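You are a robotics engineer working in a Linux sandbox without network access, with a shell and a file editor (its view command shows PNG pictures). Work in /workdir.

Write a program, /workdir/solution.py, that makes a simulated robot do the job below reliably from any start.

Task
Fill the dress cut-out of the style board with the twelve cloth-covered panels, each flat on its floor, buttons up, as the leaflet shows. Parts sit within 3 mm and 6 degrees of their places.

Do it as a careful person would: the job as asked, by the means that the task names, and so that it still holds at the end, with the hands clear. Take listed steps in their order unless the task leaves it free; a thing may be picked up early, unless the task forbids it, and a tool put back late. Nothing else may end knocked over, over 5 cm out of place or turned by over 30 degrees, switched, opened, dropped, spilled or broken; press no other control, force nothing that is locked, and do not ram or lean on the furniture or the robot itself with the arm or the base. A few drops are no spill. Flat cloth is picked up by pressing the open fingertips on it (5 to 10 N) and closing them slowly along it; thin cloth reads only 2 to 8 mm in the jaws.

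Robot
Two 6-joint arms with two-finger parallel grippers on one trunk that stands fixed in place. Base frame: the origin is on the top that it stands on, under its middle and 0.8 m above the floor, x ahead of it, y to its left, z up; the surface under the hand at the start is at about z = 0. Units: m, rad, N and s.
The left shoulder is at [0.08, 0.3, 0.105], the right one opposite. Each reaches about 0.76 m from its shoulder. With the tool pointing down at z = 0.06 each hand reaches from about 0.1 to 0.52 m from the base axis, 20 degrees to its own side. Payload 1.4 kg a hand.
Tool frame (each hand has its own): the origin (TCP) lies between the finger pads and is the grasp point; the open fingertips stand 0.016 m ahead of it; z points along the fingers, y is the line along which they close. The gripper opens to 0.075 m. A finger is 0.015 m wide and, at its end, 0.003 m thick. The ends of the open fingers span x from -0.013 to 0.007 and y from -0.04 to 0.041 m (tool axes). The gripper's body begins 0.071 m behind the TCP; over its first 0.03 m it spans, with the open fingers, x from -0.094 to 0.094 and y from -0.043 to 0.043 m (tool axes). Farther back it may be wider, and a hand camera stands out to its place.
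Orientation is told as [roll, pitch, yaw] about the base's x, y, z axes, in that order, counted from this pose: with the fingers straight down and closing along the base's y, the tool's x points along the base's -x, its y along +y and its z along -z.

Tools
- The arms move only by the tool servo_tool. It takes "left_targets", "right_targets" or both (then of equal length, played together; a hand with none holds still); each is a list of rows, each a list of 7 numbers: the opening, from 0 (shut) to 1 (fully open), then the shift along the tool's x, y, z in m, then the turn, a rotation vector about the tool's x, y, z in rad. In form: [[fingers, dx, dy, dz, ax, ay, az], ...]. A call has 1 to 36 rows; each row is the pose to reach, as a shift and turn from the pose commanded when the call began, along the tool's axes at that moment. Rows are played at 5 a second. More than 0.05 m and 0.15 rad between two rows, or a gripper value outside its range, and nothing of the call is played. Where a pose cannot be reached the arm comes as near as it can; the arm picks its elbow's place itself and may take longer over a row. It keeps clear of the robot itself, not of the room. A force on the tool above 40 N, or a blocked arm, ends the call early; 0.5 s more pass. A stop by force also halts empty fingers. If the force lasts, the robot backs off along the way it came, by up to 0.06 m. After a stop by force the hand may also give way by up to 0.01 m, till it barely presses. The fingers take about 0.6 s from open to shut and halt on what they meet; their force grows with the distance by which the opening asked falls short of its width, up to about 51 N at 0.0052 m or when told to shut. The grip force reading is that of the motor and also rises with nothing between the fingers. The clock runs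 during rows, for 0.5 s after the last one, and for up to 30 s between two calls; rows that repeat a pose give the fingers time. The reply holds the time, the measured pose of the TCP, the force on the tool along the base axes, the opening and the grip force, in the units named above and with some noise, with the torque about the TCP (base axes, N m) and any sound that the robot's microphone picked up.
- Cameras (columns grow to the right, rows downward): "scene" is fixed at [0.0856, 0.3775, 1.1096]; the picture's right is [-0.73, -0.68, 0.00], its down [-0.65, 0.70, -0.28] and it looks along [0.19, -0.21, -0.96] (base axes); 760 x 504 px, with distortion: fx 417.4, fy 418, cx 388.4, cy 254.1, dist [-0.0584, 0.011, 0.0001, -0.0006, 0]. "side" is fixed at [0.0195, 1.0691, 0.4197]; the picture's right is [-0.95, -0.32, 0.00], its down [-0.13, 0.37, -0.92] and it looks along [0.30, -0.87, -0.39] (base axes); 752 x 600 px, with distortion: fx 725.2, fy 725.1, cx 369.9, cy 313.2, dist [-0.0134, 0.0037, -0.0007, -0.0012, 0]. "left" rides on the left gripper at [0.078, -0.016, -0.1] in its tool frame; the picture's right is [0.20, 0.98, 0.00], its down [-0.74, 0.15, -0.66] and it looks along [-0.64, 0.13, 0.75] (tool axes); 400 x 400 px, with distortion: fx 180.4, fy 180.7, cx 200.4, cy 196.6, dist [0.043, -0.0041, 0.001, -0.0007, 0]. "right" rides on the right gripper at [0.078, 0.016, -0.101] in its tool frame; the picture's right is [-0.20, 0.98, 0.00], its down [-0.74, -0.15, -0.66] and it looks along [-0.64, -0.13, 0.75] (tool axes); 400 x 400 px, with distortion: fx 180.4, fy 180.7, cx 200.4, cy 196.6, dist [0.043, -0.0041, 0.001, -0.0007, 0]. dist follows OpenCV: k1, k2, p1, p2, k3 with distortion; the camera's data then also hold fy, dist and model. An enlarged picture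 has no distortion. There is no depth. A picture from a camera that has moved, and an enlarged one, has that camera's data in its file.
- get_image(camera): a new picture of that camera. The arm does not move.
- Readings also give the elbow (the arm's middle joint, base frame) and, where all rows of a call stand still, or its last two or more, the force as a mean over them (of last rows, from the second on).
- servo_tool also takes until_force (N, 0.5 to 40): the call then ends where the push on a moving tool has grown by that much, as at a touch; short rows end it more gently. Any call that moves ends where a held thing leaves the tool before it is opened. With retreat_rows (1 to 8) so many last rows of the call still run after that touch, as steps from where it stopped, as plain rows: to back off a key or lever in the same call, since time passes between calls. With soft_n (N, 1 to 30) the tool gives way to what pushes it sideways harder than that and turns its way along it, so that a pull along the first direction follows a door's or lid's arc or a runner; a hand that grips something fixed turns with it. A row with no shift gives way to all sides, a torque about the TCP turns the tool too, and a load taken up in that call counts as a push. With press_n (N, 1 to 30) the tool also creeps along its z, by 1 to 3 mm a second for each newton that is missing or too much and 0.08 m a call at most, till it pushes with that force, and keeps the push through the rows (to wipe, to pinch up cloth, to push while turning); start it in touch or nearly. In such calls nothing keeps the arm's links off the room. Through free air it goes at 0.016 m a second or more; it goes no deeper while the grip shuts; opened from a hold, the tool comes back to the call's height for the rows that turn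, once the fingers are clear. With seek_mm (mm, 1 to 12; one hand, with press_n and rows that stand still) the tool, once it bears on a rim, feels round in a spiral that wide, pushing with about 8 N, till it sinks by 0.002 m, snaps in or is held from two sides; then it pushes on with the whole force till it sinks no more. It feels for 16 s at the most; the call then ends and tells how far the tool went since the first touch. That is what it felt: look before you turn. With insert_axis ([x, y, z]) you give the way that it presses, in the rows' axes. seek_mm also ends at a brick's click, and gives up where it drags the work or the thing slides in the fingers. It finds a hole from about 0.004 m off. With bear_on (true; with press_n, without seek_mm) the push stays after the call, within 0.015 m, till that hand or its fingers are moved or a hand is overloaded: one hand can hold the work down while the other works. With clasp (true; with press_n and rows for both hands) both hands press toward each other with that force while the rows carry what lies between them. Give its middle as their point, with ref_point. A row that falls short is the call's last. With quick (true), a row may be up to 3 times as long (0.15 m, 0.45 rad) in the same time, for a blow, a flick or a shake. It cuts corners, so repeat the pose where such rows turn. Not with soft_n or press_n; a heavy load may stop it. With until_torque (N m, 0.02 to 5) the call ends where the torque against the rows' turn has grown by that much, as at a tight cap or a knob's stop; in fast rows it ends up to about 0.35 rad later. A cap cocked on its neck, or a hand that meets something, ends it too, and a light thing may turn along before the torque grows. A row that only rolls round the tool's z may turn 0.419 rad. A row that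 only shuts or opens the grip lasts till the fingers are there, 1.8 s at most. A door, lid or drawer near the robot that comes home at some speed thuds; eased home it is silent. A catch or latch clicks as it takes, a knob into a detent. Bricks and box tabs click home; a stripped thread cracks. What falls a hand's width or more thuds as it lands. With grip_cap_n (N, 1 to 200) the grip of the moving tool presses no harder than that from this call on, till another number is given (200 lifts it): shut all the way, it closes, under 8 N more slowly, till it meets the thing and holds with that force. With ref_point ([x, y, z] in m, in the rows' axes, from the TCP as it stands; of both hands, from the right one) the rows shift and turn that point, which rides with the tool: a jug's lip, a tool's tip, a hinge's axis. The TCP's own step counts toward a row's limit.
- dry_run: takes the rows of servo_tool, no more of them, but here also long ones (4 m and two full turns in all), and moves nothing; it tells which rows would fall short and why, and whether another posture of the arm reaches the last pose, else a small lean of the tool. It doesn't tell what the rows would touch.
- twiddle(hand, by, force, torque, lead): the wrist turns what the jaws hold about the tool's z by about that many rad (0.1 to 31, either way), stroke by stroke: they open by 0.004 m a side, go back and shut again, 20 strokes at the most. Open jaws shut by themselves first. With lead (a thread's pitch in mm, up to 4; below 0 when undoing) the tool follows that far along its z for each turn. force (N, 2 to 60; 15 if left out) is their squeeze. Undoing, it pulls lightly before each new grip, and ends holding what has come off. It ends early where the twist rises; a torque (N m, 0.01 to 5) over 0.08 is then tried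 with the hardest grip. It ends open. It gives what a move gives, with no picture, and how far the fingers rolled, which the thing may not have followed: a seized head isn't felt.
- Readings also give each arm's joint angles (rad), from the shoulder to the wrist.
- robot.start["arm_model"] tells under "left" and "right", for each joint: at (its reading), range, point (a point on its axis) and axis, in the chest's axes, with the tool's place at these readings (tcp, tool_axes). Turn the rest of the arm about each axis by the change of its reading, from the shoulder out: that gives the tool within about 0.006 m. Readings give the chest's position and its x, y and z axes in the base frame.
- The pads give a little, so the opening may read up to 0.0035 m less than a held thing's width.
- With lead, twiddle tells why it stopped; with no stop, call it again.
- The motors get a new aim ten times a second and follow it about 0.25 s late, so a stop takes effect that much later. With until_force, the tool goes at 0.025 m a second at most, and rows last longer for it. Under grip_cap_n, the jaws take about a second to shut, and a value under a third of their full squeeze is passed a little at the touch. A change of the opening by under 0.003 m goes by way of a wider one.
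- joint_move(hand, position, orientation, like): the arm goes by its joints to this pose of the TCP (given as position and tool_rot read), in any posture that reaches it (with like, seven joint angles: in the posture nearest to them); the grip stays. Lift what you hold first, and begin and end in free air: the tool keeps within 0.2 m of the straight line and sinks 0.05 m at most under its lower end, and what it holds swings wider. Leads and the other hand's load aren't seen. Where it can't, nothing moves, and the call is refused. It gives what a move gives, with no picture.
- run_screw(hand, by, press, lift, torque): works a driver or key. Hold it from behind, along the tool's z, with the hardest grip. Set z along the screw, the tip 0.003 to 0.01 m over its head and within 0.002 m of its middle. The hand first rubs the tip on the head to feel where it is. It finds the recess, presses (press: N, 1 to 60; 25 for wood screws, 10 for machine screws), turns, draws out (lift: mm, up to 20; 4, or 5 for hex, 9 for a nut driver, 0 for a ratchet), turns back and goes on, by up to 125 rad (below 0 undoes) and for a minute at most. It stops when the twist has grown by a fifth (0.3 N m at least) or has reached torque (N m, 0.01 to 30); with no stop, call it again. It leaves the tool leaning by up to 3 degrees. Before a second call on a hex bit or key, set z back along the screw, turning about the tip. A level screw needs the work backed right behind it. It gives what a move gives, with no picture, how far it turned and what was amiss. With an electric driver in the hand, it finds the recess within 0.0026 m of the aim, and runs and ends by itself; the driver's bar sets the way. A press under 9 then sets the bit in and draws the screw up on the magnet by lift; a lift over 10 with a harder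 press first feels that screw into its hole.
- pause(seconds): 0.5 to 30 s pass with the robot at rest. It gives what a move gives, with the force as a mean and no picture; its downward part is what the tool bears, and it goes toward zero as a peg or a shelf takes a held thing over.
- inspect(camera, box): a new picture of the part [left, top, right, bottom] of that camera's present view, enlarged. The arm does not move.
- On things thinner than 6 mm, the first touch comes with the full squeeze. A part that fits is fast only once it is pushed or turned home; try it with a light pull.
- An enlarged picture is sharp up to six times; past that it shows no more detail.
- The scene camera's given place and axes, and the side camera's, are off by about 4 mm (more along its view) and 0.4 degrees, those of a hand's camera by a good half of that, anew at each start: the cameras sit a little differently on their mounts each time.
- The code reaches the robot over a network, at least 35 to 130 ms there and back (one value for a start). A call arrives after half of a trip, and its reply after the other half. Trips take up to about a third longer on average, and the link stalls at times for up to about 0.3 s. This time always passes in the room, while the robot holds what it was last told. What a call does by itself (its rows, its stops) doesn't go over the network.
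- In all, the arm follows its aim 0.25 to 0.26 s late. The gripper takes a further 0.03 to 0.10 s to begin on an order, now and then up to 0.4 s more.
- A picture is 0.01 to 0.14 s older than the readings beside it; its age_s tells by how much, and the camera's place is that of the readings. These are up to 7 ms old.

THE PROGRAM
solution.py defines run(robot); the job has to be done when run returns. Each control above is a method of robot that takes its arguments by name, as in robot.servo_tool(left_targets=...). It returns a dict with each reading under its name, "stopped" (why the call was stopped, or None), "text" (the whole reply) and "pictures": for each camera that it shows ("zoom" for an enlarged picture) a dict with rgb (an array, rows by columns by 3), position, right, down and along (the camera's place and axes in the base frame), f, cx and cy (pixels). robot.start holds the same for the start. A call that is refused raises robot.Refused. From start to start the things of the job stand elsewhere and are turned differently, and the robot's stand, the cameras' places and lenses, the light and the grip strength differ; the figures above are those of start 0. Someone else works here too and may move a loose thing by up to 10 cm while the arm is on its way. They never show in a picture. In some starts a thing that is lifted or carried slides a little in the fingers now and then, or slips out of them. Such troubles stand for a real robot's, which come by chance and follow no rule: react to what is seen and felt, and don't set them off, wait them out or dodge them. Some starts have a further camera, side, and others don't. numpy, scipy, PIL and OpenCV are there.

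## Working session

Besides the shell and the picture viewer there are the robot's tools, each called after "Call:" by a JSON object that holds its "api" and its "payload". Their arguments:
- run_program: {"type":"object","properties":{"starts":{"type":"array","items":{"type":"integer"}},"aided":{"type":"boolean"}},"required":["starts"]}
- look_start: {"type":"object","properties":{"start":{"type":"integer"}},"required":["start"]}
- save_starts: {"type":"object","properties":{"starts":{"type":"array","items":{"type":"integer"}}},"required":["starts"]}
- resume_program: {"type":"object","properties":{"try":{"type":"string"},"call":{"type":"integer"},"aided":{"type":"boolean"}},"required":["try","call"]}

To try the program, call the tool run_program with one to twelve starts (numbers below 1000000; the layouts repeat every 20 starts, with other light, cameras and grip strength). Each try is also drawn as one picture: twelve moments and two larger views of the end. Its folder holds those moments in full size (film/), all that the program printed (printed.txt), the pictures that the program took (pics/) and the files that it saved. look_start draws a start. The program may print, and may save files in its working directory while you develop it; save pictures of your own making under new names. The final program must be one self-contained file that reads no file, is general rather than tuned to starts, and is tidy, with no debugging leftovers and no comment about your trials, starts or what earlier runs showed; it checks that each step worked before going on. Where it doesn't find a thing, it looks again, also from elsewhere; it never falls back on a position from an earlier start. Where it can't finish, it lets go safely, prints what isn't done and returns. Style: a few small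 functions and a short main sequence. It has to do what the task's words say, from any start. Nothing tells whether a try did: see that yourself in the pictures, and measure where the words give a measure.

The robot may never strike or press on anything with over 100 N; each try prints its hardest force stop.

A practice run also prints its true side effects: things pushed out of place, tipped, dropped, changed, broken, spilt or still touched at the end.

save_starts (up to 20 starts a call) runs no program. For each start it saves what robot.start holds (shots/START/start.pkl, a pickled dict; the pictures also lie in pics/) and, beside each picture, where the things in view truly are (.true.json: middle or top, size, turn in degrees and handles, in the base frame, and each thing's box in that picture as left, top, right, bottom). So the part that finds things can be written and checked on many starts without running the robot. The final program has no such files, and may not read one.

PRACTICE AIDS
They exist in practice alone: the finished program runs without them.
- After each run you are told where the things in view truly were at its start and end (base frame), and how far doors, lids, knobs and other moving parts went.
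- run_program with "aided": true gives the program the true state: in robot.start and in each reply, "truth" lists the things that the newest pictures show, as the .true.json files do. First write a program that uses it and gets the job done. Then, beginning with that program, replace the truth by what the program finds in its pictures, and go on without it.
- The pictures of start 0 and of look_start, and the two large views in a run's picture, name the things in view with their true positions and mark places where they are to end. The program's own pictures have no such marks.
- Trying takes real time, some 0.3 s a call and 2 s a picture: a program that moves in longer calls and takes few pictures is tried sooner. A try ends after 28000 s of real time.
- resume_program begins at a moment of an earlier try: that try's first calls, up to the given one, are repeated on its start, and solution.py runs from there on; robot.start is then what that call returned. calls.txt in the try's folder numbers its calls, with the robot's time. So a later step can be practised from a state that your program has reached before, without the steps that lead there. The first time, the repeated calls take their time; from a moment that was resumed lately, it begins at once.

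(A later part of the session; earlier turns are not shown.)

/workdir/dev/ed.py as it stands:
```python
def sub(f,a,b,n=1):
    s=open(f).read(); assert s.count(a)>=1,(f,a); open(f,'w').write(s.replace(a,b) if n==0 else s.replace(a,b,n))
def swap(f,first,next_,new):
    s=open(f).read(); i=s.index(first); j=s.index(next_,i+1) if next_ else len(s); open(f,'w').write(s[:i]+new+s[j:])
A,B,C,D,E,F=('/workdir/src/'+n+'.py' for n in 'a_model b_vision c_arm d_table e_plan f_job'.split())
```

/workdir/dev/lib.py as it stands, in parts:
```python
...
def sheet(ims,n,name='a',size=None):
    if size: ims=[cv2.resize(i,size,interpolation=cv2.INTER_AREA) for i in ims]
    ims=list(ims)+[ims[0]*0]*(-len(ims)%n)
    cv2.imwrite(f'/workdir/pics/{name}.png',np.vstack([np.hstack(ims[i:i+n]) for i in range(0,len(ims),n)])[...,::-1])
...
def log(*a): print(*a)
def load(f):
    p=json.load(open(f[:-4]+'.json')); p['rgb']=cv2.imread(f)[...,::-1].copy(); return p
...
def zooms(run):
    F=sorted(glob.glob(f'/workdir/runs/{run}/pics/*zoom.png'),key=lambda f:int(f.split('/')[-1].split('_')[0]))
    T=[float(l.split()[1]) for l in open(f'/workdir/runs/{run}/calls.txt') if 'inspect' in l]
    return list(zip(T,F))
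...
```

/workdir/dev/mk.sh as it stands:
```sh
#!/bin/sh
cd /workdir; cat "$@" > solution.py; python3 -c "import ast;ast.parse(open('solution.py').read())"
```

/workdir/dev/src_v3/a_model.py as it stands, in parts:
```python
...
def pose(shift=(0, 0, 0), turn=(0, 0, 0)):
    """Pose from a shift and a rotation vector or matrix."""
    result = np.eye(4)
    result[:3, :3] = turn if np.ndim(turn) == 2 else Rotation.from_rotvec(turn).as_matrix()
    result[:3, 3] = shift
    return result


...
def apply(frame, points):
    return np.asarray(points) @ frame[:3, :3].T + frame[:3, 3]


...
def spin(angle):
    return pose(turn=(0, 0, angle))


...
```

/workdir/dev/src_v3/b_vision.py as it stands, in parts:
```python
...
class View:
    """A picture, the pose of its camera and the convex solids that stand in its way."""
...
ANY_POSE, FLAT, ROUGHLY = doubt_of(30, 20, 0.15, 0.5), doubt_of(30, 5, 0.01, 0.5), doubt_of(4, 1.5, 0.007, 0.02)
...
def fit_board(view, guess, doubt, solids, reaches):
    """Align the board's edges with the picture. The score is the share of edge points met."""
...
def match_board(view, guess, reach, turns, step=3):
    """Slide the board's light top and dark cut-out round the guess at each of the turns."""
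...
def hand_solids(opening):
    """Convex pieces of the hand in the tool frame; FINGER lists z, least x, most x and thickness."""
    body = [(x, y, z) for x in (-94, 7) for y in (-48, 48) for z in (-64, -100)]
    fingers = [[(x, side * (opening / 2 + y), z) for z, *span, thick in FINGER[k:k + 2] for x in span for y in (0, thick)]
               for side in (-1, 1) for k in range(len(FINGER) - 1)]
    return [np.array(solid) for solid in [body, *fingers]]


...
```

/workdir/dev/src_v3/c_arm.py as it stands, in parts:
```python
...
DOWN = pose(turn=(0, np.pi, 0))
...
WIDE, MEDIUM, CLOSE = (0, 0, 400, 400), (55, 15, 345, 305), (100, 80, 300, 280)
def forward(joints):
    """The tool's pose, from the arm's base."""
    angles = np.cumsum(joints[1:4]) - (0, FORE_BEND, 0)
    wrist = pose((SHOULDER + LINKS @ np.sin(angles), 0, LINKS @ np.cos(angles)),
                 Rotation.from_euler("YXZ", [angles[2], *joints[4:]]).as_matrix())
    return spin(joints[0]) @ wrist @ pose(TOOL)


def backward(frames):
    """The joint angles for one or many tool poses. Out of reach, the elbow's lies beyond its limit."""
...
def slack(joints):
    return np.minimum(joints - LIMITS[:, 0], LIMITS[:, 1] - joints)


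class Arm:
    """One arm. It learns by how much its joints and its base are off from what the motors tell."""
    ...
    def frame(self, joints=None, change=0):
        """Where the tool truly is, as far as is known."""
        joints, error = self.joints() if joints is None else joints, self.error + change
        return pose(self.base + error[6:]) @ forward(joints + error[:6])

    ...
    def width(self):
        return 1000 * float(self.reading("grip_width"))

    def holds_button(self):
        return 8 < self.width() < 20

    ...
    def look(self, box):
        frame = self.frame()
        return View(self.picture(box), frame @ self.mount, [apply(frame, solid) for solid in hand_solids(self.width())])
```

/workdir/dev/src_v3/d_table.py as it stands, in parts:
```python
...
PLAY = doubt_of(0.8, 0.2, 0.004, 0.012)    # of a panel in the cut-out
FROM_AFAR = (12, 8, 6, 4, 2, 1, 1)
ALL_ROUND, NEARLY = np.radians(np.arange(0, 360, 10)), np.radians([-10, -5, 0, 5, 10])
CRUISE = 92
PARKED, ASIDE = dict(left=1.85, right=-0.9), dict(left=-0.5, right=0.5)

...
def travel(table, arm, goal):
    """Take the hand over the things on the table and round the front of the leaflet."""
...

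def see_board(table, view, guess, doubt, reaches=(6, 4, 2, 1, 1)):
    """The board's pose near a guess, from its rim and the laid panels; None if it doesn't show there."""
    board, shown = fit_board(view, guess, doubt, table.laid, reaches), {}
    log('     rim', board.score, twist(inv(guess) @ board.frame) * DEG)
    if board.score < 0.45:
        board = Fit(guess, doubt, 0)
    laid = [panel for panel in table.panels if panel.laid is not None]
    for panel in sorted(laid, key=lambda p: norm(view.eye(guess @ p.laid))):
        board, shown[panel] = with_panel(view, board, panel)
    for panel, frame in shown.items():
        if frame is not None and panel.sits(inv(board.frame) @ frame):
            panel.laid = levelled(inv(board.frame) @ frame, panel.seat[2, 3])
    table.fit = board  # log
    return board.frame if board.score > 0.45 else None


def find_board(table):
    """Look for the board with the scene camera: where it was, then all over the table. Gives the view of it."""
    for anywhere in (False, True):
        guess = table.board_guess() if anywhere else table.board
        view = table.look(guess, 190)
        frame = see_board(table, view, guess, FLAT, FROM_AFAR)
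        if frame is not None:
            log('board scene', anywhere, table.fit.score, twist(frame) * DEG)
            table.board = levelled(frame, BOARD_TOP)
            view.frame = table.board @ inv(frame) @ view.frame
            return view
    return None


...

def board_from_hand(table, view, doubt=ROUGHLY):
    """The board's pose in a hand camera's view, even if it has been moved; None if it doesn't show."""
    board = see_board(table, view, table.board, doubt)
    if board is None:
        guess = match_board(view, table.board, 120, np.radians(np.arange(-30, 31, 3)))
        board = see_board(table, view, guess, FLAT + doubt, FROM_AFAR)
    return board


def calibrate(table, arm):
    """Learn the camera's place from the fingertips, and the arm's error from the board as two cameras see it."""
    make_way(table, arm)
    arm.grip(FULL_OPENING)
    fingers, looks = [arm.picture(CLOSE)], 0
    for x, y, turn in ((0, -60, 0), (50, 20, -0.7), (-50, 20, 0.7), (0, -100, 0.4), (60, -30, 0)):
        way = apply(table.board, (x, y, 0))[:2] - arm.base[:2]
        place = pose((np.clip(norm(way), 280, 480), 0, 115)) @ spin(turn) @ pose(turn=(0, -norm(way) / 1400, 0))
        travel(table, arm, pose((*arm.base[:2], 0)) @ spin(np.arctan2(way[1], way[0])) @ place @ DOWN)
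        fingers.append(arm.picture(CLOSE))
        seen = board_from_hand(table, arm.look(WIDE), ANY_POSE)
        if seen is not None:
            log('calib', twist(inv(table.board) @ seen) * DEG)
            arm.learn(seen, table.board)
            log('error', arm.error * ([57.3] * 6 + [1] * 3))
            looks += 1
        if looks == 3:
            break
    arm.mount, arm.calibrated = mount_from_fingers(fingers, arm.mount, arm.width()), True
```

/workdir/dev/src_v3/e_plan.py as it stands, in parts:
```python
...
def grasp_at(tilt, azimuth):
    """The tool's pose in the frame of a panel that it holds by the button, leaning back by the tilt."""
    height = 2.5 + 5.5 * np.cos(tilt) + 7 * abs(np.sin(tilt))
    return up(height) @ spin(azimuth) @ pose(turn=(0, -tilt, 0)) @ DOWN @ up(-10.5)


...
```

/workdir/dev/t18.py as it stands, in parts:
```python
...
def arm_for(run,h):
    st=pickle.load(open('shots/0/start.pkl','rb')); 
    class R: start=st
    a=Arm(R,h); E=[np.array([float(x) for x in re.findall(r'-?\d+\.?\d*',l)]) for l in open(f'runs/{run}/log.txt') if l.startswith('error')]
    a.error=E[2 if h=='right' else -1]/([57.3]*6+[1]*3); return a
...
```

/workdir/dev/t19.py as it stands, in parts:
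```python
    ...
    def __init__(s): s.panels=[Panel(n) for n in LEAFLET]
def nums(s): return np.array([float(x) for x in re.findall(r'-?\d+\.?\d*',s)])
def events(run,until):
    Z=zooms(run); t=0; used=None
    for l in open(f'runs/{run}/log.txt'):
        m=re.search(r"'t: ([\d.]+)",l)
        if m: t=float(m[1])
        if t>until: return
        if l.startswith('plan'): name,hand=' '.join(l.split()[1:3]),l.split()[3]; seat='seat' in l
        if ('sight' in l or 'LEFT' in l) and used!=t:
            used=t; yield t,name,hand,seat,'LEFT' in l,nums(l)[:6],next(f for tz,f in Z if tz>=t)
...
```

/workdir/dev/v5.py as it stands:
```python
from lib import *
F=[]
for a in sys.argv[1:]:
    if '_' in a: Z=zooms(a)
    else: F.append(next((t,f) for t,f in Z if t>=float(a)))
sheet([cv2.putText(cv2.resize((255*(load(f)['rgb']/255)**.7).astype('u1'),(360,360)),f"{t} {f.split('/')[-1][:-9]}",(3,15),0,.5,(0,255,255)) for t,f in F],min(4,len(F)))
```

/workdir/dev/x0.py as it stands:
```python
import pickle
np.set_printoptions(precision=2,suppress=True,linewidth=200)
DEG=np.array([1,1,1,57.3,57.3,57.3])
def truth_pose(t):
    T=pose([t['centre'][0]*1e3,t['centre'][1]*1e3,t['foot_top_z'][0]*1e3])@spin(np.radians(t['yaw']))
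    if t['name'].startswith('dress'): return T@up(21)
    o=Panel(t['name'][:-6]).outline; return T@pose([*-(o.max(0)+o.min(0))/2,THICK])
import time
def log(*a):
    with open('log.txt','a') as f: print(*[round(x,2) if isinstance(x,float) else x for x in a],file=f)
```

```bash
cd /workdir; for a in "141 orange" "147 orange" "154 blue.gore" "155 orange" "156 orange"; do set -- $a; echo == $a; grep -vE "mark|rim|find" runs/017_start$1/log.txt | grep -m1 -B6 "LEFT $2" | cut -c1-200; done; grep -vE "mark|rim" runs/017_start142/log.txt | grep -A14 SETBACK | cut -c1-200
```

```text
== 141 orange
  sight [-0.15  0.11  8.   -0.04 -0.06 -0.24] held [-0.  -0.   0.1 -0.   0.  -0. ] 13.6 board [ 1.9 -1.1  0.3  0.1  0.1 -0.3] 0.94
      call 16 ['press_n', 'insert_axis'] ['t: 405.7'] [-0.5  0.1  5.1] dq [  3.66   8.67  25.38 -34.04   0.    -0.34] q [-0.51  0.25  1.84  1.07 -0.02  0.74]
  sight [-0.22 -0.2  -0.63 -0.03 -0.11 -0.25] held [ 0.   0.  -0.  -0.  -0.1 -0. ] 13.6 board [-1.   0.6  0.   0.1  0.1  0.2] 0.95
 LOWERED orange peplum True
      call 2 [] ['t: 407.9'] [0.3 0.2 0.4] dq [ 0.6  -1.35 -0.36  1.65 -0.02  2.6 ] q [-0.5   0.25  1.86  1.03 -0.02  0.74]
      call 11 [] ['t: 410.7'] [ 0.2  1.6 -3.4] dq [-5.68  6.12 -1.97  2.49 -3.19 -5.77] q [-0.5   0.21  1.69  1.25 -0.02  0.75]
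 LEFT orange peplum [ 1.72 -3.04 -0.49 -0.18 -0.02 -5.91]
== 147 orange
  sight [ 1.03 -0.67  8.74 -0.   -0.07 -0.01] held [-0.  0. -0.  0.  0.  0.] 13.4 board [ 1.8 -0.7  0.3 -0.1  0.1 -0.3] 0.91
      call 16 ['press_n', 'insert_axis'] ['t: 452.1'] [0.6 1.3 5.8] dq [  2.23   5.84  29.42 -37.38  -0.7    0.19] q [-0.24  0.26  1.8   0.93 -0.03  0.13]
  sight [ 0.97 -0.6  -0.22  0.08 -0.03 -0.06] held [ 0.  0. -0. -0.  0. -0.] 13.4 board [-0.8 -0.   0.2 -0.1  0.1  0.2] 0.91
 LOWERED orange peplum True
      call 2 [] ['t: 453.5'] [-3.   1.4  2.6] dq [ 2.2   1.56 -1.1  -0.65 -2.26 -1.78] q [-0.23  0.26  1.82  0.9  -0.03  0.13]
      call 11 [] ['t: 456.3'] [ 0.6  0.1 -4.6] dq [-0.02  1.74  4.55 -4.32 -0.25  0.02] q [-0.23  0.22  1.66  1.11 -0.03  0.13]
 LEFT orange peplum [ 3.59 -0.91 -0.19 -0.21  0.03 -1.53]
== 154 blue.gore
  sight [-0.24 -0.    8.47 -0.3  -0.07  0.14] held [-0.  -0.   0.  -0.  -0.1 -0. ] 13.7 board [-1.4  0.2 -0.8  0.   0.2  0.3] 0.91
      call 16 ['press_n', 'insert_axis'] ['t: 509.2'] [ 0.7 -0.9  6.2] dq [  2.04   8.56  29.27 -37.5    0.96   0.07] q [-0.17 -0.05  2.15  0.79  0.11  0.32]
  sight [-0.39 -0.77 -0.28 -0.4  -0.01  0.21] held [ 0.  0. -0. -0.  0.  0.] 13.7 board [-0.3  0.2 -0.9  0.1  0.1  0. ] 0.9
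 LOWERED blue gore True
      call 2 [] ['t: 511.4'] [ 0.3 -0.1  0.9] dq [-1.84 -2.09  0.47 -0.05  1.18  1.94] q [-0.17 -0.04  2.18  0.75  0.11  0.32]
      call 11 [] ['t: 514.2'] [ 1.2 -0.2 -3.2] dq [-2.45  0.19 -4.79  2.68 -2.95 -1.57] q [-0.17 -0.11  2.02  0.98  0.11  0.33]
 LEFT blue gore [ 2.42 -1.83 -0.09 -0.14 -0.09  0.36]
== 155 orange
  sight [ 0.46 -0.26  9.91 -0.03  0.01  0.26] held [-0. -0.  0. -0.  0.  0.] 13.3 board [ 1.5 -0.4 -0.3  0.   0.1 -0.2] 0.95
      call 16 ['press_n', 'insert_axis'] ['t: 405.9'] [-1.4  1.1  5.2] dq [  0.83  13.18  28.89 -42.07  -0.01  -1.17] q [-0.37  0.15  1.93  1.04 -0.    0.88]
  sight [ 0.5  -0.26 -0.43 -0.03 -0.03  0.23] held [ 0. -0.  0. -0. -0. -0.] 13.3 board [-0.1  0.4 -0.6  0.   0.1  0.1] 0.95
 LOWERED orange peplum True
      call 2 [] ['t: 407.7'] [-0.5 -0.1  0.5] dq [-0.72 -1.99  0.28  0.93 -0.61  2.28] q [-0.37  0.17  1.96  1.   -0.    0.88]
      call 11 [] ['t: 410.4'] [ 1.   0.4 -2.7] dq [-0.39  0.96  6.61 -7.56 -0.04 -3.39] q [-0.37  0.12  1.79  1.22 -0.    0.88]
 LEFT orange peplum [ 0.29 -0.27 -0.37 -0.06  0.02  0.37]
== 156 orange
  sight [-0.52 -0.66  9.13 -0.12  0.14 -0.27] held [ 0.  -0.1  0.1  0.   0.  -0.1] 13.4 board [ 1.6 -0.4 -0.4  0.1 -0.  -0.2] 0.93
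      call 16 ['press_n', 'insert_axis'] ['t: 504.0'] [1.3 0.3 7.2] dq [ -0.83   7.04  32.21 -40.8   -1.28  -2.72] q [-0.2   0.1   1.99  0.95 -0.07 -0.52]
  sight [-0.16 -0.63 -0.14  0.1   0.31 -0.33] held [ 0.  -0.   0.  -0.   0.  -0.1] 13.4 board [-0.3 -0.5 -0.8 -0.1 -0.2  0.1] 0.92
 LOWERED orange peplum True
      call 2 [] ['t: 506.4'] [-0.4  0.6 -0.9] dq [-0.09 -0.85 -1.11  0.83  1.93  1.97] q [-0.2   0.1   2.02  0.91 -0.07 -0.52]
      call 11 [] ['t: 509.2'] [-1.5  0.2 -3.6] dq [ 3.99  3.09  4.73 -6.27  1.31  1.87] q [-0.2   0.05  1.85  1.13 -0.07 -0.53]
 LEFT orange peplum [-0.21 -0.75 -0.25 -0.23 -0.03 -0.41]
SETBACK purple waistband it doesn't show between the fingers
      call 2 [] ['t: 418.4'] [ 2.9  0.2 -3. ] dq [-0.43 -3.77  7.38 -5.38 -1.61 -0.05] q [ 0.17  1.08  0.61  0.75 -0.12 -0.18]
      call 2 [] ['t: 419.4'] [-0.1 -0.6  0.2] dq [-3.55 -0.86 -0.76 -2.63 -2.46 -1.51] q [-0.83  0.22  1.6   1.41 -0.02  0.1 ]
      call 5 [] ['t: 421.0'] [0.1 0.6 0.5] dq [ 0.  0. -0.  0.  0. -0.] q [-0.83  0.22  1.6   1.4  -0.02  0.1 ]
plan purple waistband left [-95. -55.] tilt 44 8.66 [ 0.14  0.96  0.93  0.48 -0.27 -0.32] [-0.29 -0.49  2.61  0.23  0.13  0.1 ]
      call 14 [] ['t: 424.5'] [14.5  2.3  1.5] dq [ -4.26   3.55 -12.23  11.39   5.59   3.23] q [ 0.13  0.88  0.89  0.61 -0.27 -0.33]
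   find purple waistband 0.94
 spot 4.32 0.96 0.1 0.95
 seen [-0.59 -2.9   2.73  0.02  0.05 -0.58] 13.96
      call 10 [] ['t: 427.3'] [ 6.6 -0.5  1.5] dq [  3.89 -11.89  10.06  -5.39  -5.25  -1.52] q [ 0.14  0.96  0.85  0.55 -0.26 -0.32]
 near [-1.    3.45  0.61  0.04 -0.08 -0.06] 0.97
      call 10 [] ['t: 429.9'] [3.5 0.1 0.5] dq [ 1.23  7.22  2.   -2.39 -4.31 -5.76] q [ 0.14  0.95  0.94  0.48 -0.26 -0.31]
 at [ 3.32  1.32  3.28 -0.38  0.31 -0.29]
      call 2 [] ['t: 431.1'] [-8.9 -1.5 -0.2] dq [ 1.4  -0.19 -0.02 -4.01  7.14  7.02] q [ 0.14  0.96  0.94  0.48 -0.27 -0.32]
 grip 19.6 58.2
```

```bash
cd /workdir; grep -vE "mark|rim" runs/017_start142/log.txt | grep -A8 "grip 19.6" | cut -c1-200; grep -h "^ grip" runs/01[67]*/log.txt | awk '{print int($2*2)/2}' | sort -n | uniq -c | tr '\n' ' '; echo; for s in 120 141 147 154 155 156 149; do grep -h -m1 "^ grip" runs/01[67]_start$s/log.txt; done; grep -E " (405.7|407.9) s" runs/017_start141/calls.txt; grep -E " (452.1|453.5) s" runs/017_start147/calls.txt; python3 dev/v5.py 017_start142 412 416 427 432
```

```text
 grip 19.6 58.2
      call 9 [] ['t: 433.5'] [12.8  2.3  1.6] dq [-5.44 -0.58 -3.38 -2.62  3.95  1.51] q [ 0.13  0.87  0.9   0.61 -0.27 -0.32]
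      call 36 [] ['t: 441.2'] [ 4.1 -0.2  0.8] dq [ -3.83   4.31  -2.49  -2.66 -16.26 -12.26] q [-0.14 -0.12  2.18  0.3   0.02 -0.02]
      call 17 [] ['t: 445.2'] [4.1 0.1 2.2] dq [-4.   -5.59  0.15  4.39 -4.54  5.11] q [-0.27 -0.6   2.46  0.5   0.15  0.12]
  sight [-102.35 -105.08   61.96    0.64   -0.27   69.98] held [ 0.  0.  0.  0.  0. -0.] 19.6 board [ 0.8  0.4 -1.3 -0.3  0.1 -0.2] 0.79
      call 10 [] ['t: 448.0'] [0.6 1.  2.7] dq [ 6.65  5.32 -4.13 12.5   7.34  6.71] q [-0.28 -0.51  2.49  0.38  0.14  0.11]
  sight [-95.92 -91.09  40.18  -0.6    0.5   69.77] held [-0.  0.  0.  0.  0.  0.] 19.6 board [-0.5 -0.2 -0.5 -0.2  0.2  0.1] 0.7
      call 12 [] ['t: 451.1'] [0.2 0.5 4. ] dq [-4.62 -0.77  1.57 -1.97  6.81 -6.04] q [-0.28 -0.47  2.6   0.24  0.14  0.11]
      call 16 ['press_n', 'insert_axis'] ['t: 454.9'] [ 0.4  1.7 -1. ] dq [  1.75  21.58  29.34 -66.91   2.74  -2.53] q [-0.29 -0.47  2.6   0.24  0.14  0.1 ]
     26 13     184 13.5       1 19.5 
 grip 13.7 50.9
 grip 13.6 53.5
 grip 13.7 51.3
 grip 13.6 51.0
 grip 13.8 56.6
 grip 13.6 59.6
 grip 13.8 60.1
177 405.7 s servo_tool
179 407.9 s servo_tool
199 452.1 s servo_tool
200 452.1 s inspect
201 453.5 s servo_tool
```

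View /workdir/pics/a.png

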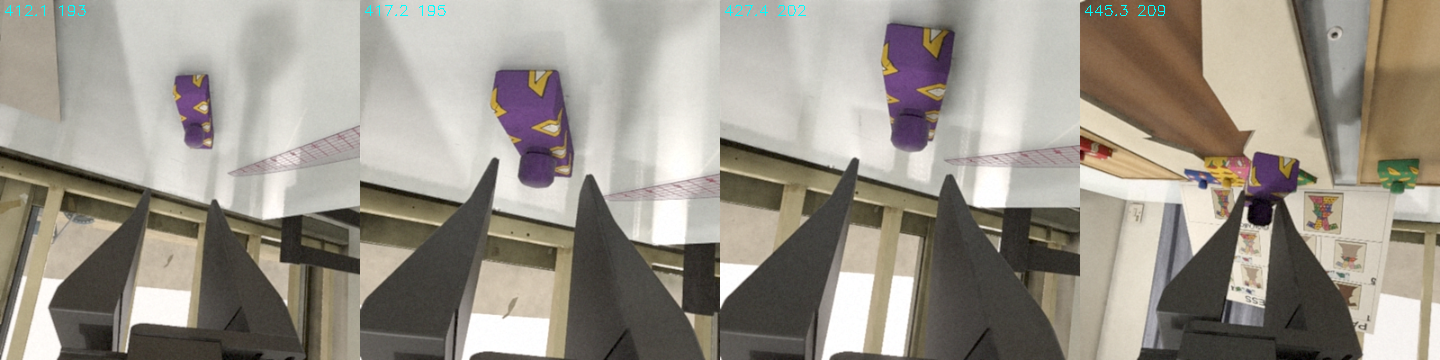

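```bash
cd /workdir; cat > dev/x6.py <<'EOF'
import numpy as np
def run(robot):
    def go(rows):
        r=robot.servo_tool(left_targets=[[o/75,0,0,z/1000,0,0,0] for o,z in rows]); print(r['t'],r['left_position'],r['left_grip_width'],r['left_finger_force'],r['left_force'])
        robot.inspect(camera='left',box=[130,110,270,250])
    robot.inspect(camera='left',box=[130,110,270,250])
    for rows in STEPS: go(rows)
EOF
(cat dev/x6.py; echo "STEPS=[[(25,0)]*2,[(25,-15),(25,-40)]]") > solution.py
```

```text
(no output)
```

Call:
{"api": "resume_program", "payload": {"try": "017_start141", "call": 177}}

```text
start 141: the program ran to its end; ended at 409 s after 5 calls; force stops 0; side effects: none; picture: runs/018_start141/film.png
truly, at the start (base frame, m): dress style board middle [0.332, 0.16, 0.011], turned -90.0 degrees; pink bodice panel middle [0.426, -0.042, 0.024], turned -84.0 degrees; yellow bodice panel middle [0.24, 0.36, 0.024], turned -98.0 degrees; green sleeve panel middle [0.329, -0.125, 0.024], turned -55.0 degrees; blue sleeve panel middle [0.333, 0.447, 0.024], turned -115.0 degrees; purple waistband panel middle [0.328, 0.356, 0.024], turned -96.0 degrees; orange peplum panel middle [0.43, -0.128, 0.024], turned -10.0 degrees; teal peplum panel middle [0.34, 0.54, 0.015], turned 79.0 degrees; blue gore panel middle [0.23, -0.132, 0.024], turned -100.0 degrees; red gore panel middle [0.134, -0.144, 0.015], turned 6.0 degrees; green gore panel middle [0.439, 0.356, 0.024], turned -85.0 degrees; yellow flounce panel middle [0.424, 0.448, 0.024], turned -5.0 degrees; pink flounce panel middle [0.228, -0.044, 0.024], turned 174.0 degrees; yellow tailor chalk middle [0.326, -0.362, 0.004], turned -70.0 degrees; first panel board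 middle [0.332, 0.407, 0.007], turned -90.0 degrees; pattern weight middle [0.33, -0.48, 0.02], turned -90.0 degrees
truly, at the end (base frame, m): dress style board middle [0.332, 0.16, 0.011], turned -90.0 degrees; pink bodice panel middle [0.424, 0.187, 0.029], turned -90.0 degrees; yellow bodice panel middle [0.424, 0.134, 0.029], turned -90.0 degrees; green sleeve panel middle [0.433, 0.235, 0.029], turned -90.0 degrees; blue sleeve panel middle [0.434, 0.085, 0.029], turned -90.0 degrees; purple waistband panel middle [0.367, 0.159, 0.029], turned -90.0 degrees; orange peplum panel middle [0.332, 0.193, 0.029], turned -93.0 degrees; teal peplum panel middle [0.34, 0.54, 0.015], turned 79.0 degrees; blue gore panel middle [0.23, -0.132, 0.024], turned -100.0 degrees; red gore panel middle [0.134, -0.144, 0.015], turned 6.0 degrees; green gore panel middle [0.44, 0.356, 0.024], turned -85.0 degrees; yellow flounce panel middle [0.424, 0.448, 0.024], turned -5.0 degrees; pink flounce panel middle [0.228, -0.044, 0.024], turned 174.0 degrees; green tape measure middle [0.206, -0.41, 0.002], its own corners [[0.167, -0.347, 0.0], [0.221, -0.318, 0.0], [0.203, -0.323, 0.0], [0.149, -0.353, 0.0]], 97% lying open; pattern weight middle [0.33, -0.48, 0.02], turned -90.0 degrees; pattern weight middle [0.35, -0.565, 0.02], turned -90.0 degrees
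407.8 [0.332, 0.1879, 0.0459] 0.0254 0.0 [-0.1, -1.2, -0.2]
408.8 [0.336, 0.1859, 0.082] 0.0256 0.0 [0.2, 1.1, -2.5]
```

```bash
cd /workdir; (cat dev/x6.py; echo "STEPS=[[(10.5,0)]*2,[(14,0)]*2,[(17.5,0)]*2,[(25,0)]*2,[(25,-15),(25,-40)]]") > solution.py; cat > dev/v6.py <<'EOF'
from lib import *
ims=[]
for r in sys.argv[1:]:
    F=sorted(glob.glob(f'runs/{r}/pics/*zoom.png'),key=lambda f:int(f.split('/')[-1].split('_')[0]))
    ims+=[cv2.resize((255*(load(f)['rgb']/255)**.7).astype('u1'),(400,400)) for f in F]
sheet(ims,3)
EOF
```

```text
(no output)
```

Call:
{"api": "resume_program", "payload": {"try": "017_start141", "call": 177}}

```text
start 141: the program ran to its end; ended at 412 s after 11 calls; force stops 0; side effects: none; picture: runs/019_start141/film.png
truly, at the start (base frame, m): dress style board middle [0.332, 0.16, 0.011], turned -90.0 degrees; pink bodice panel middle [0.426, -0.042, 0.024], turned -84.0 degrees; yellow bodice panel middle [0.24, 0.36, 0.024], turned -98.0 degrees; green sleeve panel middle [0.329, -0.125, 0.024], turned -55.0 degrees; blue sleeve panel middle [0.333, 0.447, 0.024], turned -115.0 degrees; purple waistband panel middle [0.328, 0.356, 0.024], turned -96.0 degrees; orange peplum panel middle [0.43, -0.128, 0.024], turned -10.0 degrees; teal peplum panel middle [0.34, 0.54, 0.015], turned 79.0 degrees; blue gore panel middle [0.23, -0.132, 0.024], turned -100.0 degrees; red gore panel middle [0.134, -0.144, 0.015], turned 6.0 degrees; green gore panel middle [0.439, 0.356, 0.024], turned -85.0 degrees; yellow flounce panel middle [0.424, 0.448, 0.024], turned -5.0 degrees; pink flounce panel middle [0.228, -0.044, 0.024], turned 174.0 degrees; yellow tailor chalk middle [0.326, -0.362, 0.004], turned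 -70.0 degrees; first panel board middle [0.332, 0.407, 0.007], turned -90.0 degrees; pattern weight middle [0.33, -0.48, 0.02], turned -90.0 degrees
truly, at the end (base frame, m): dress style board middle [0.332, 0.16, 0.011], turned -90.0 degrees; pink bodice panel middle [0.424, 0.187, 0.029], turned -90.0 degrees; yellow bodice panel middle [0.424, 0.134, 0.029], turned -90.0 degrees; green sleeve panel middle [0.433, 0.235, 0.029], turned -90.0 degrees; blue sleeve panel middle [0.434, 0.085, 0.029], turned -90.0 degrees; purple waistband panel middle [0.367, 0.159, 0.029], turned -90.0 degrees; orange peplum panel middle [0.332, 0.194, 0.029], turned -91.0 degrees; teal peplum panel middle [0.34, 0.54, 0.015], turned 79.0 degrees; blue gore panel middle [0.23, -0.132, 0.024], turned -100.0 degrees; red gore panel middle [0.134, -0.144, 0.015], turned 6.0 degrees; green gore panel middle [0.44, 0.356, 0.024], turned -85.0 degrees; yellow flounce panel middle [0.424, 0.448, 0.024], turned -5.0 degrees; pink flounce panel middle [0.228, -0.044, 0.024], turned 174.0 degrees; green tape measure middle [0.206, -0.41, 0.002], its own corners [[0.167, -0.347, 0.0], [0.221, -0.318, 0.0], [0.203, -0.323, 0.0], [0.149, -0.353, 0.0]], 97% lying open; pattern weight middle [0.33, -0.48, 0.02], turned -90.0 degrees; pattern weight middle [0.35, -0.565, 0.02], turned -90.0 degrees
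407.6 [0.3317, 0.1877, 0.0458] 0.0138 22.6 [-0.2, -1.2, 0.2]
408.6 [0.3315, 0.1879, 0.0459] 0.014 12.4 [0.3, -0.2, -0.2]
409.6 [0.3315, 0.188, 0.0459] 0.017 0.0 [0.5, -0.1, 0.2]
410.8 [0.3315, 0.188, 0.0459] 0.025 0.1 [0.5, 0.2, 0.4]
411.8 [0.3383, 0.1848, 0.0796] 0.025 0.1 [0.2, -1.1, -2.2]
```

```bash
cd /workdir; python3 dev/v6.py 018_start141 019_start141
```

```text
(no output)
```

View /workdir/pics/a.png

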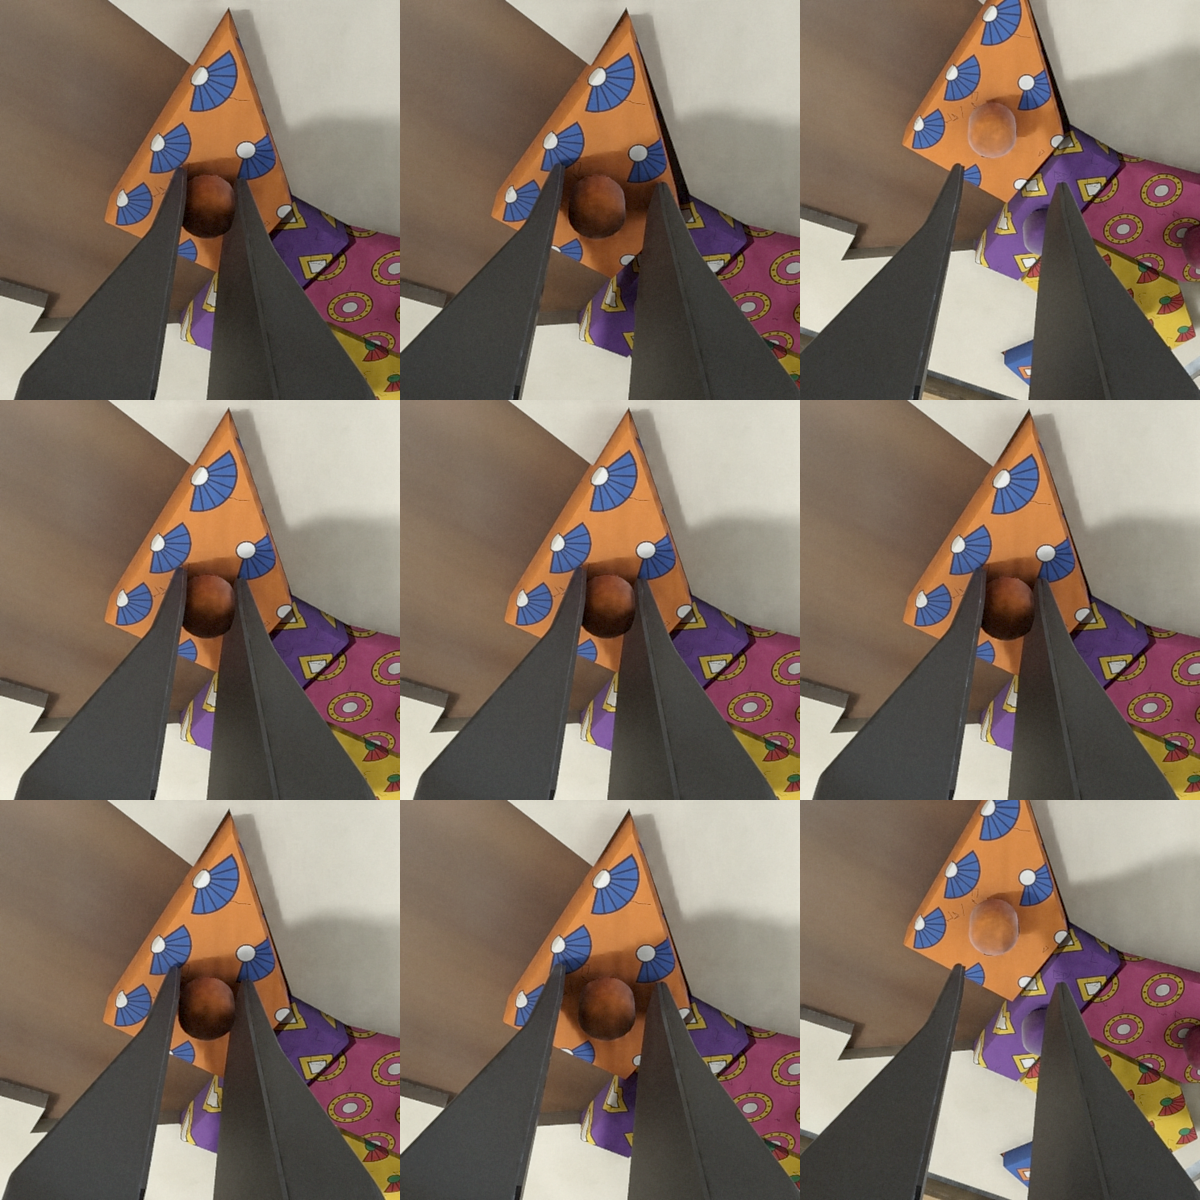

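```bash
cd /workdir; cat > dev/t22.py <<'EOF'
from lib import *
import lib,re
lib.log=lambda *a:0
def nums(s): return np.array([float(x) for x in re.findall(r'-?\d+\.?\d*',s)])
st=pickle.load(open('shots/0/start.pkl','rb'))
class R: start=st
none=lambda f:[]
def methods(v,B):
    g=match_board(v,B,120,np.radians(np.arange(-30,31,3)))
    a=fit_board(v,g,FLAT+ANY_POSE,none,FROM_AFAR)
    b=fit_board(v,g,FLAT+ANY_POSE,none,FROM_AFAR*2)
    c=fit_board(v,g,FLAT+ANY_POSE,none,(20,16,12,12,8,6,4,2,1,1))
    d=fit_board(v,g,FLAT+ANY_POSE,none,(24,20,16,16,12,8,6,4,2,1,1))
    return a,b,c,d
for run in sorted(glob.glob('runs/01[467]_*')):
    run=run[5:]; b=next(nums(l[l.index('['):]) for l in open(f'runs/{run}/log.txt') if l.startswith('board scene')); B=pose((*b[:2],21))@spin(b[5]/57.3)
    print(run,end=' ')
    for t,f in zooms(run):
        if t>150: break
        p=json.load(open(f[:-4]+'.json'))
        if p['position'][2]<.5 and p['f']<220:
            p=load(f); v=View(p); h='left' if abs(Arm(R,'left').base[1]/1000-p['position'][1])<.27 else 'right'
            tool=v.frame@inv(Arm(R,h).mount); v.blockers=[apply(tool,s) for s in hand_solids(75)]
            M=methods(v,B); best=max(m.score for m in M)
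            print(f'{best:.2f}'+''.join(f'{k}{m.score:.2f}' for k,m in zip('abcd',M) if m.score<best-.08),end=' ')
    print()
EOF
python3 dev/t22.py
```

```text
014_start100 0.70 0.78 0.77 0.90 0.95 0.93 
014_start103 0.71a0.49 0.75 0.03 0.84a0.57 0.70 
014_start109 0.76 0.66 0.71 0.89 0.96 0.96 
014_start118 0.91 0.93 0.97 0.63 0.89 0.75 
016_start120 0.74 0.76 0.74 0.87 0.94 0.95 
016_start123 0.72a0.32b0.43d0.30 0.78 0.04 0.79 0.83 0.80 
016_start129 0.72 0.69 0.72 0.80 0.88 0.90 
016_start138 0.90 0.90 0.98 0.83 0.97 0.86 
017_start141 0.71 0.68 0.71 0.87 0.95 0.92 
017_start142 0.89 0.87 0.91 0.80 0.93 0.83 
017_start144 0.86 0.88 0.90 0.88 0.98 0.87 
017_start147 0.60 0.57 0.56 0.78 0.90 0.94 
017_start149 0.61 0.60 0.62 0.85 0.95 0.93 
017_start150 0.60a0.46 0.57a0.08b0.09c0.24 0.52 0.73 0.62a0.49 0.86 0.92 0.97 
017_start151 0.67a0.39 0.65 0.71 0.65 0.88 0.76 
017_start154 0.75 0.70 0.71 0.85 0.94 0.95 
017_start155 0.83a0.31b0.31 0.77 0.76 0.82a0.35b0.37c0.39 0.90 0.93 0.96 
017_start156 0.61 0.63 0.68 0.74 0.88 0.82 
017_start157 0.75 0.70 0.80 0.78 0.93 0.86 
017_start159 0.69a0.29 0.71 
```

```bash
cd /workdir/dev; cat > /tmp/e.py <<'EOF'
from ed import *
sub(E,"height = 2.5 + 5.5","height = 4 + 5.5")
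sub(D,"FROM_AFAR = (12, 8, 6, 4, 2, 1, 1)\n","NEAR_BY = [(6, 4, 2, 1, 1)]    # how far off an edge is sought, round by round\nFROM_AFAR = [first + NEAR_BY[0] for first in ((), (12, 8), (20, 16, 12, 12, 8), (24, 20, 16, 16, 12, 8))]\n")
sub(D,"right=-0.9","right=-0.4")
sub(D,"doubt, reaches=(6, 4, 2, 1, 1)):","doubt, searches):")
sub(D,"    board, shown = fit_board(view, guess, doubt, table.laid, reaches), {}\n","    fits = [fit_board(view, guess, doubt, table.laid, reaches) for reaches in searches]\n    board, shown = max(fits, key=lambda fit: fit.score), {}\n")
sub(D,"def board_from_hand(table, view, doubt=ROUGHLY):","def board_from_hand(table, view, doubt=ROUGHLY, searches=NEAR_BY):")
sub(D,"see_board(table, view, table.board, doubt)","see_board(table, view, table.board, doubt, searches)")
sub(D,"        travel(table, arm, pose((*arm.base[:2], 0)) @ spin(np.arctan2(way[1], way[0])) @ place @ DOWN)\n","        travel(table, arm, arm.frame(backward(spin(np.arctan2(way[1], way[0])) @ place @ DOWN)))\n")
sub(D,"np.clip(norm(way), 280, 480), 0, 115","np.clip(norm(way) - 30, 280, 470), 0, 125")
sub(D,"arm.look(WIDE), ANY_POSE)","arm.look(WIDE), ANY_POSE, FROM_AFAR)")
sub(C,"    def holds_button(self):\n        return 8 < self.width() < 20","    def holds(self):\n        return 8 < self.width() < 22")
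sub(F,"holds_button","holds",0)
EOF
python3 - < /tmp/e.py; cd ..; cat > dev/t23.py <<'EOF'
from lib import *
for bx in (300,326,382,430):
  for by in (0,60,160,260,330):
    m=[]
    for base in ((80,300),(80,-300)):
        B=pose((bx,by,21))@spin(-np.pi/2); s=9
        for x, y, turn in ((0, -60, 0), (50, 20, -0.7), (-50, 20, 0.7), (0, -100, 0.4), (60, -30, 0)):
            way = apply(B, (x, y, 0))[:2] - base
            place = pose((np.clip(norm(way)-30, 280, 470), 0, 125)) @ spin(turn) @ pose(turn=(0, -norm(way) / 1400, 0))
            s=min(s,slack(backward(spin(np.arctan2(way[1], way[0])) @ place @ DOWN)).min())
        m.append(round(s,2))
    print(bx,by,*m,end=' | ')
  print()
EOF
python3 dev/t23.py
```

```text
300 0 -0.21 -0.21 | 300 60 -0.09 -0.31 | 300 160 -0.12 -0.31 | 300 260 -0.17 -0.31 | 300 330 -0.17 -0.31 | 
326 0 -0.35 -0.35 | 326 60 -0.12 -0.31 | 326 160 -0.11 -0.31 | 326 260 -0.15 -0.31 | 326 330 -0.15 -0.31 | 
382 0 -0.31 -0.31 | 382 60 -0.28 -0.34 | 382 160 -0.09 -0.31 | 382 260 -0.11 -0.31 | 382 330 -0.11 -0.31 | 
430 0 -0.34 -0.34 | 430 60 -0.31 -0.31 | 430 160 -0.17 -0.31 | 430 260 -0.1 -0.31 | 430 330 -0.09 -0.31 | 
```

```bash
cd /workdir/dev; cat > /tmp/e.py <<'EOF'
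from ed import *
swap(D,"        place = pose((np.clip","        fingers.append",'''        out = np.clip(norm(way) - 20, 280, 490)
        tool = spin(np.arctan2(way[1], way[0])) @ pose((out, 0, 120), (0, -(out / 700) ** 2, 0)) @ DOWN
        travel(table, arm, arm.frame(backward(tool) + (0, 0, 0, 0, 0, roll)))
''')
sub(D,"for x, y, turn in ((0, -60, 0), (50, 20, -0.7), (-50, 20, 0.7), (0, -100, 0.4), (60, -30, 0)):","for x, y, roll in ((0, -60, 0), (50, 10, -0.6), (-50, 10, 0.6), (0, -100, 0.3), (60, -30, 0)):")
EOF
python3 - < /tmp/e.py; cd ..; cat > dev/t23.py <<'EOF'
from lib import *
for out in (280,330,380,420,460,490):
    tool=pose((out, 0, 120), (0, -(out / 700) ** 2, 0)) @ DOWN; q=backward(tool)
    F=forward(q+(0,0,0,0,0,-.6))
    print(out,q,slack(q).min().round(2),F[:3,3],'cam',apply(F,(78,0,-100)),'looks',F[:3,:3]@(-.64,0,.75))
EOF
python3 dev/t23.py; sed -n '/^def calibrate/,$p' src/d_table.py
```

```text
280 [ 0.    0.13  1.26  1.59 -0.    0.  ] -0.06 [287.57 -24.79 121.22] cam [208.08 -68.83 209.69] looks [ 0.64  0.36 -0.66]
330 [ 0.    0.28  1.08  1.56 -0.    0.  ] -0.03 [337.48 -24.79 121.69] cam [252.64 -68.83 205.04] looks [ 0.68  0.36 -0.62]
380 [ 0.    0.44  0.86  1.55 -0.    0.  ] -0.02 [387.34 -24.79 122.23] cam [296.69 -68.83 199.22] looks [ 0.72  0.36 -0.56]
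420 [ 0.    0.59  0.62  1.56 -0.    0.  ] -0.03 [427.18 -24.79 122.7 ] cam [331.7  -68.83 193.61] looks [ 0.76  0.36 -0.52]
460 [ 0.    0.82  0.24  1.65 -0.    0.  ] -0.31 [463.87 -24.79 120.3 ] cam [363.55 -68.83 184.18] looks [ 0.79  0.36 -0.46]
490 [ 0.    0.84  0.24  1.57 -0.    0.  ] -0.31 [486.58 -24.79 114.53] cam [382.72 -68.83 172.46] looks [ 0.82  0.36 -0.41]
def calibrate(table, arm):
    """Learn the camera's place from the fingertips, and the arm's error from the board as two cameras see it."""
    make_way(table, arm)
    arm.grip(FULL_OPENING)
    fingers, looks = [arm.picture(CLOSE)], 0
    for x, y, roll in ((0, -60, 0), (50, 10, -0.6), (-50, 10, 0.6), (0, -100, 0.3), (60, -30, 0)):
        way = apply(table.board, (x, y, 0))[:2] - arm.base[:2]
        out = np.clip(norm(way) - 20, 280, 490)
        tool = spin(np.arctan2(way[1], way[0])) @ pose((out, 0, 120), (0, -(out / 700) ** 2, 0)) @ DOWN
        travel(table, arm, arm.frame(backward(tool) + (0, 0, 0, 0, 0, roll)))
        fingers.append(arm.picture(CLOSE))
        seen = board_from_hand(table, arm.look(WIDE), ANY_POSE, FROM_AFAR)
        if seen is not None:
            log('calib', twist(inv(table.board) @ seen) * DEG)
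            arm.learn(seen, table.board)
            log('error', arm.error * ([57.3] * 6 + [1] * 3))
            looks += 1
        if looks == 3:
            break
    arm.mount, arm.calibrated = mount_from_fingers(fingers, arm.mount, arm.width()), True
```

```bash
cd /workdir; sed -i 's/pose((out, 0, 120), /pose((out, 0, 135 - arm.base[2]), /; s/norm(way) - 20, 280, 490/norm(way) - 20, 280, 480/' src/d_table.py; sed -i 's/(out, 0, 120)/(out, 0, 30)/;s/490/480/' dev/t23.py; python3 dev/t23.py; dev/mk.sh src/*.py dev/x0.py
```

```text
280 [ 0.    0.05  1.72  1.21 -0.    0.  ] 0.32 [287.57 -24.79  31.22] cam [208.08 -68.83 119.69] looks [ 0.64  0.36 -0.66]
330 [ 0.    0.18  1.57  1.17 -0.    0.  ] 0.36 [337.48 -24.79  31.69] cam [252.64 -68.83 115.04] looks [ 0.68  0.36 -0.62]
380 [ 0.    0.31  1.42  1.12 -0.    0.  ] 0.41 [387.34 -24.79  32.23] cam [296.69 -68.83 109.22] looks [ 0.72  0.36 -0.56]
420 [ 0.    0.41  1.29  1.08 -0.    0.  ] 0.45 [427.18 -24.79  32.7 ] cam [331.7  -68.83 103.61] looks [ 0.76  0.36 -0.52]
460 [ 0.    0.51  1.15  1.04 -0.    0.  ] 0.49 [466.96 -24.79  33.21] cam [366.64 -68.83  97.09] looks [ 0.79  0.36 -0.46]
480 [ 0.    0.56  1.08  1.02 -0.    0.  ] 0.51 [486.84 -24.79  33.47] cam [384.14 -68.83  93.45] looks [ 0.81  0.36 -0.43]
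```

```bash
cd /workdir; sed -i 's/(out \/ 700)/(out \/ 830)/' src/d_table.py dev/t23.py; python3 dev/t23.py | cut -c1-60; dev/mk.sh src/*.py dev/x0.py
```

```text
280 [ 0.    0.09  1.68  1.26 -0.    0.  ] 0.27 [287.62 -24.7
330 [ 0.    0.24  1.5   1.24 -0.    0.  ] 0.29 [337.57 -24.7
380 [ 0.    0.4   1.29  1.24 -0.    0.  ] 0.29 [387.5  -24.7
420 [ 0.    0.53  1.1   1.26 -0.    0.  ] 0.27 [427.42 -24.7
460 [ 0.    0.68  0.86  1.29 -0.    0.  ] 0.24 [467.31 -24.7
480 [ 0.    0.77  0.71  1.33 -0.    0.  ] 0.16 [487.24 -24.7
```

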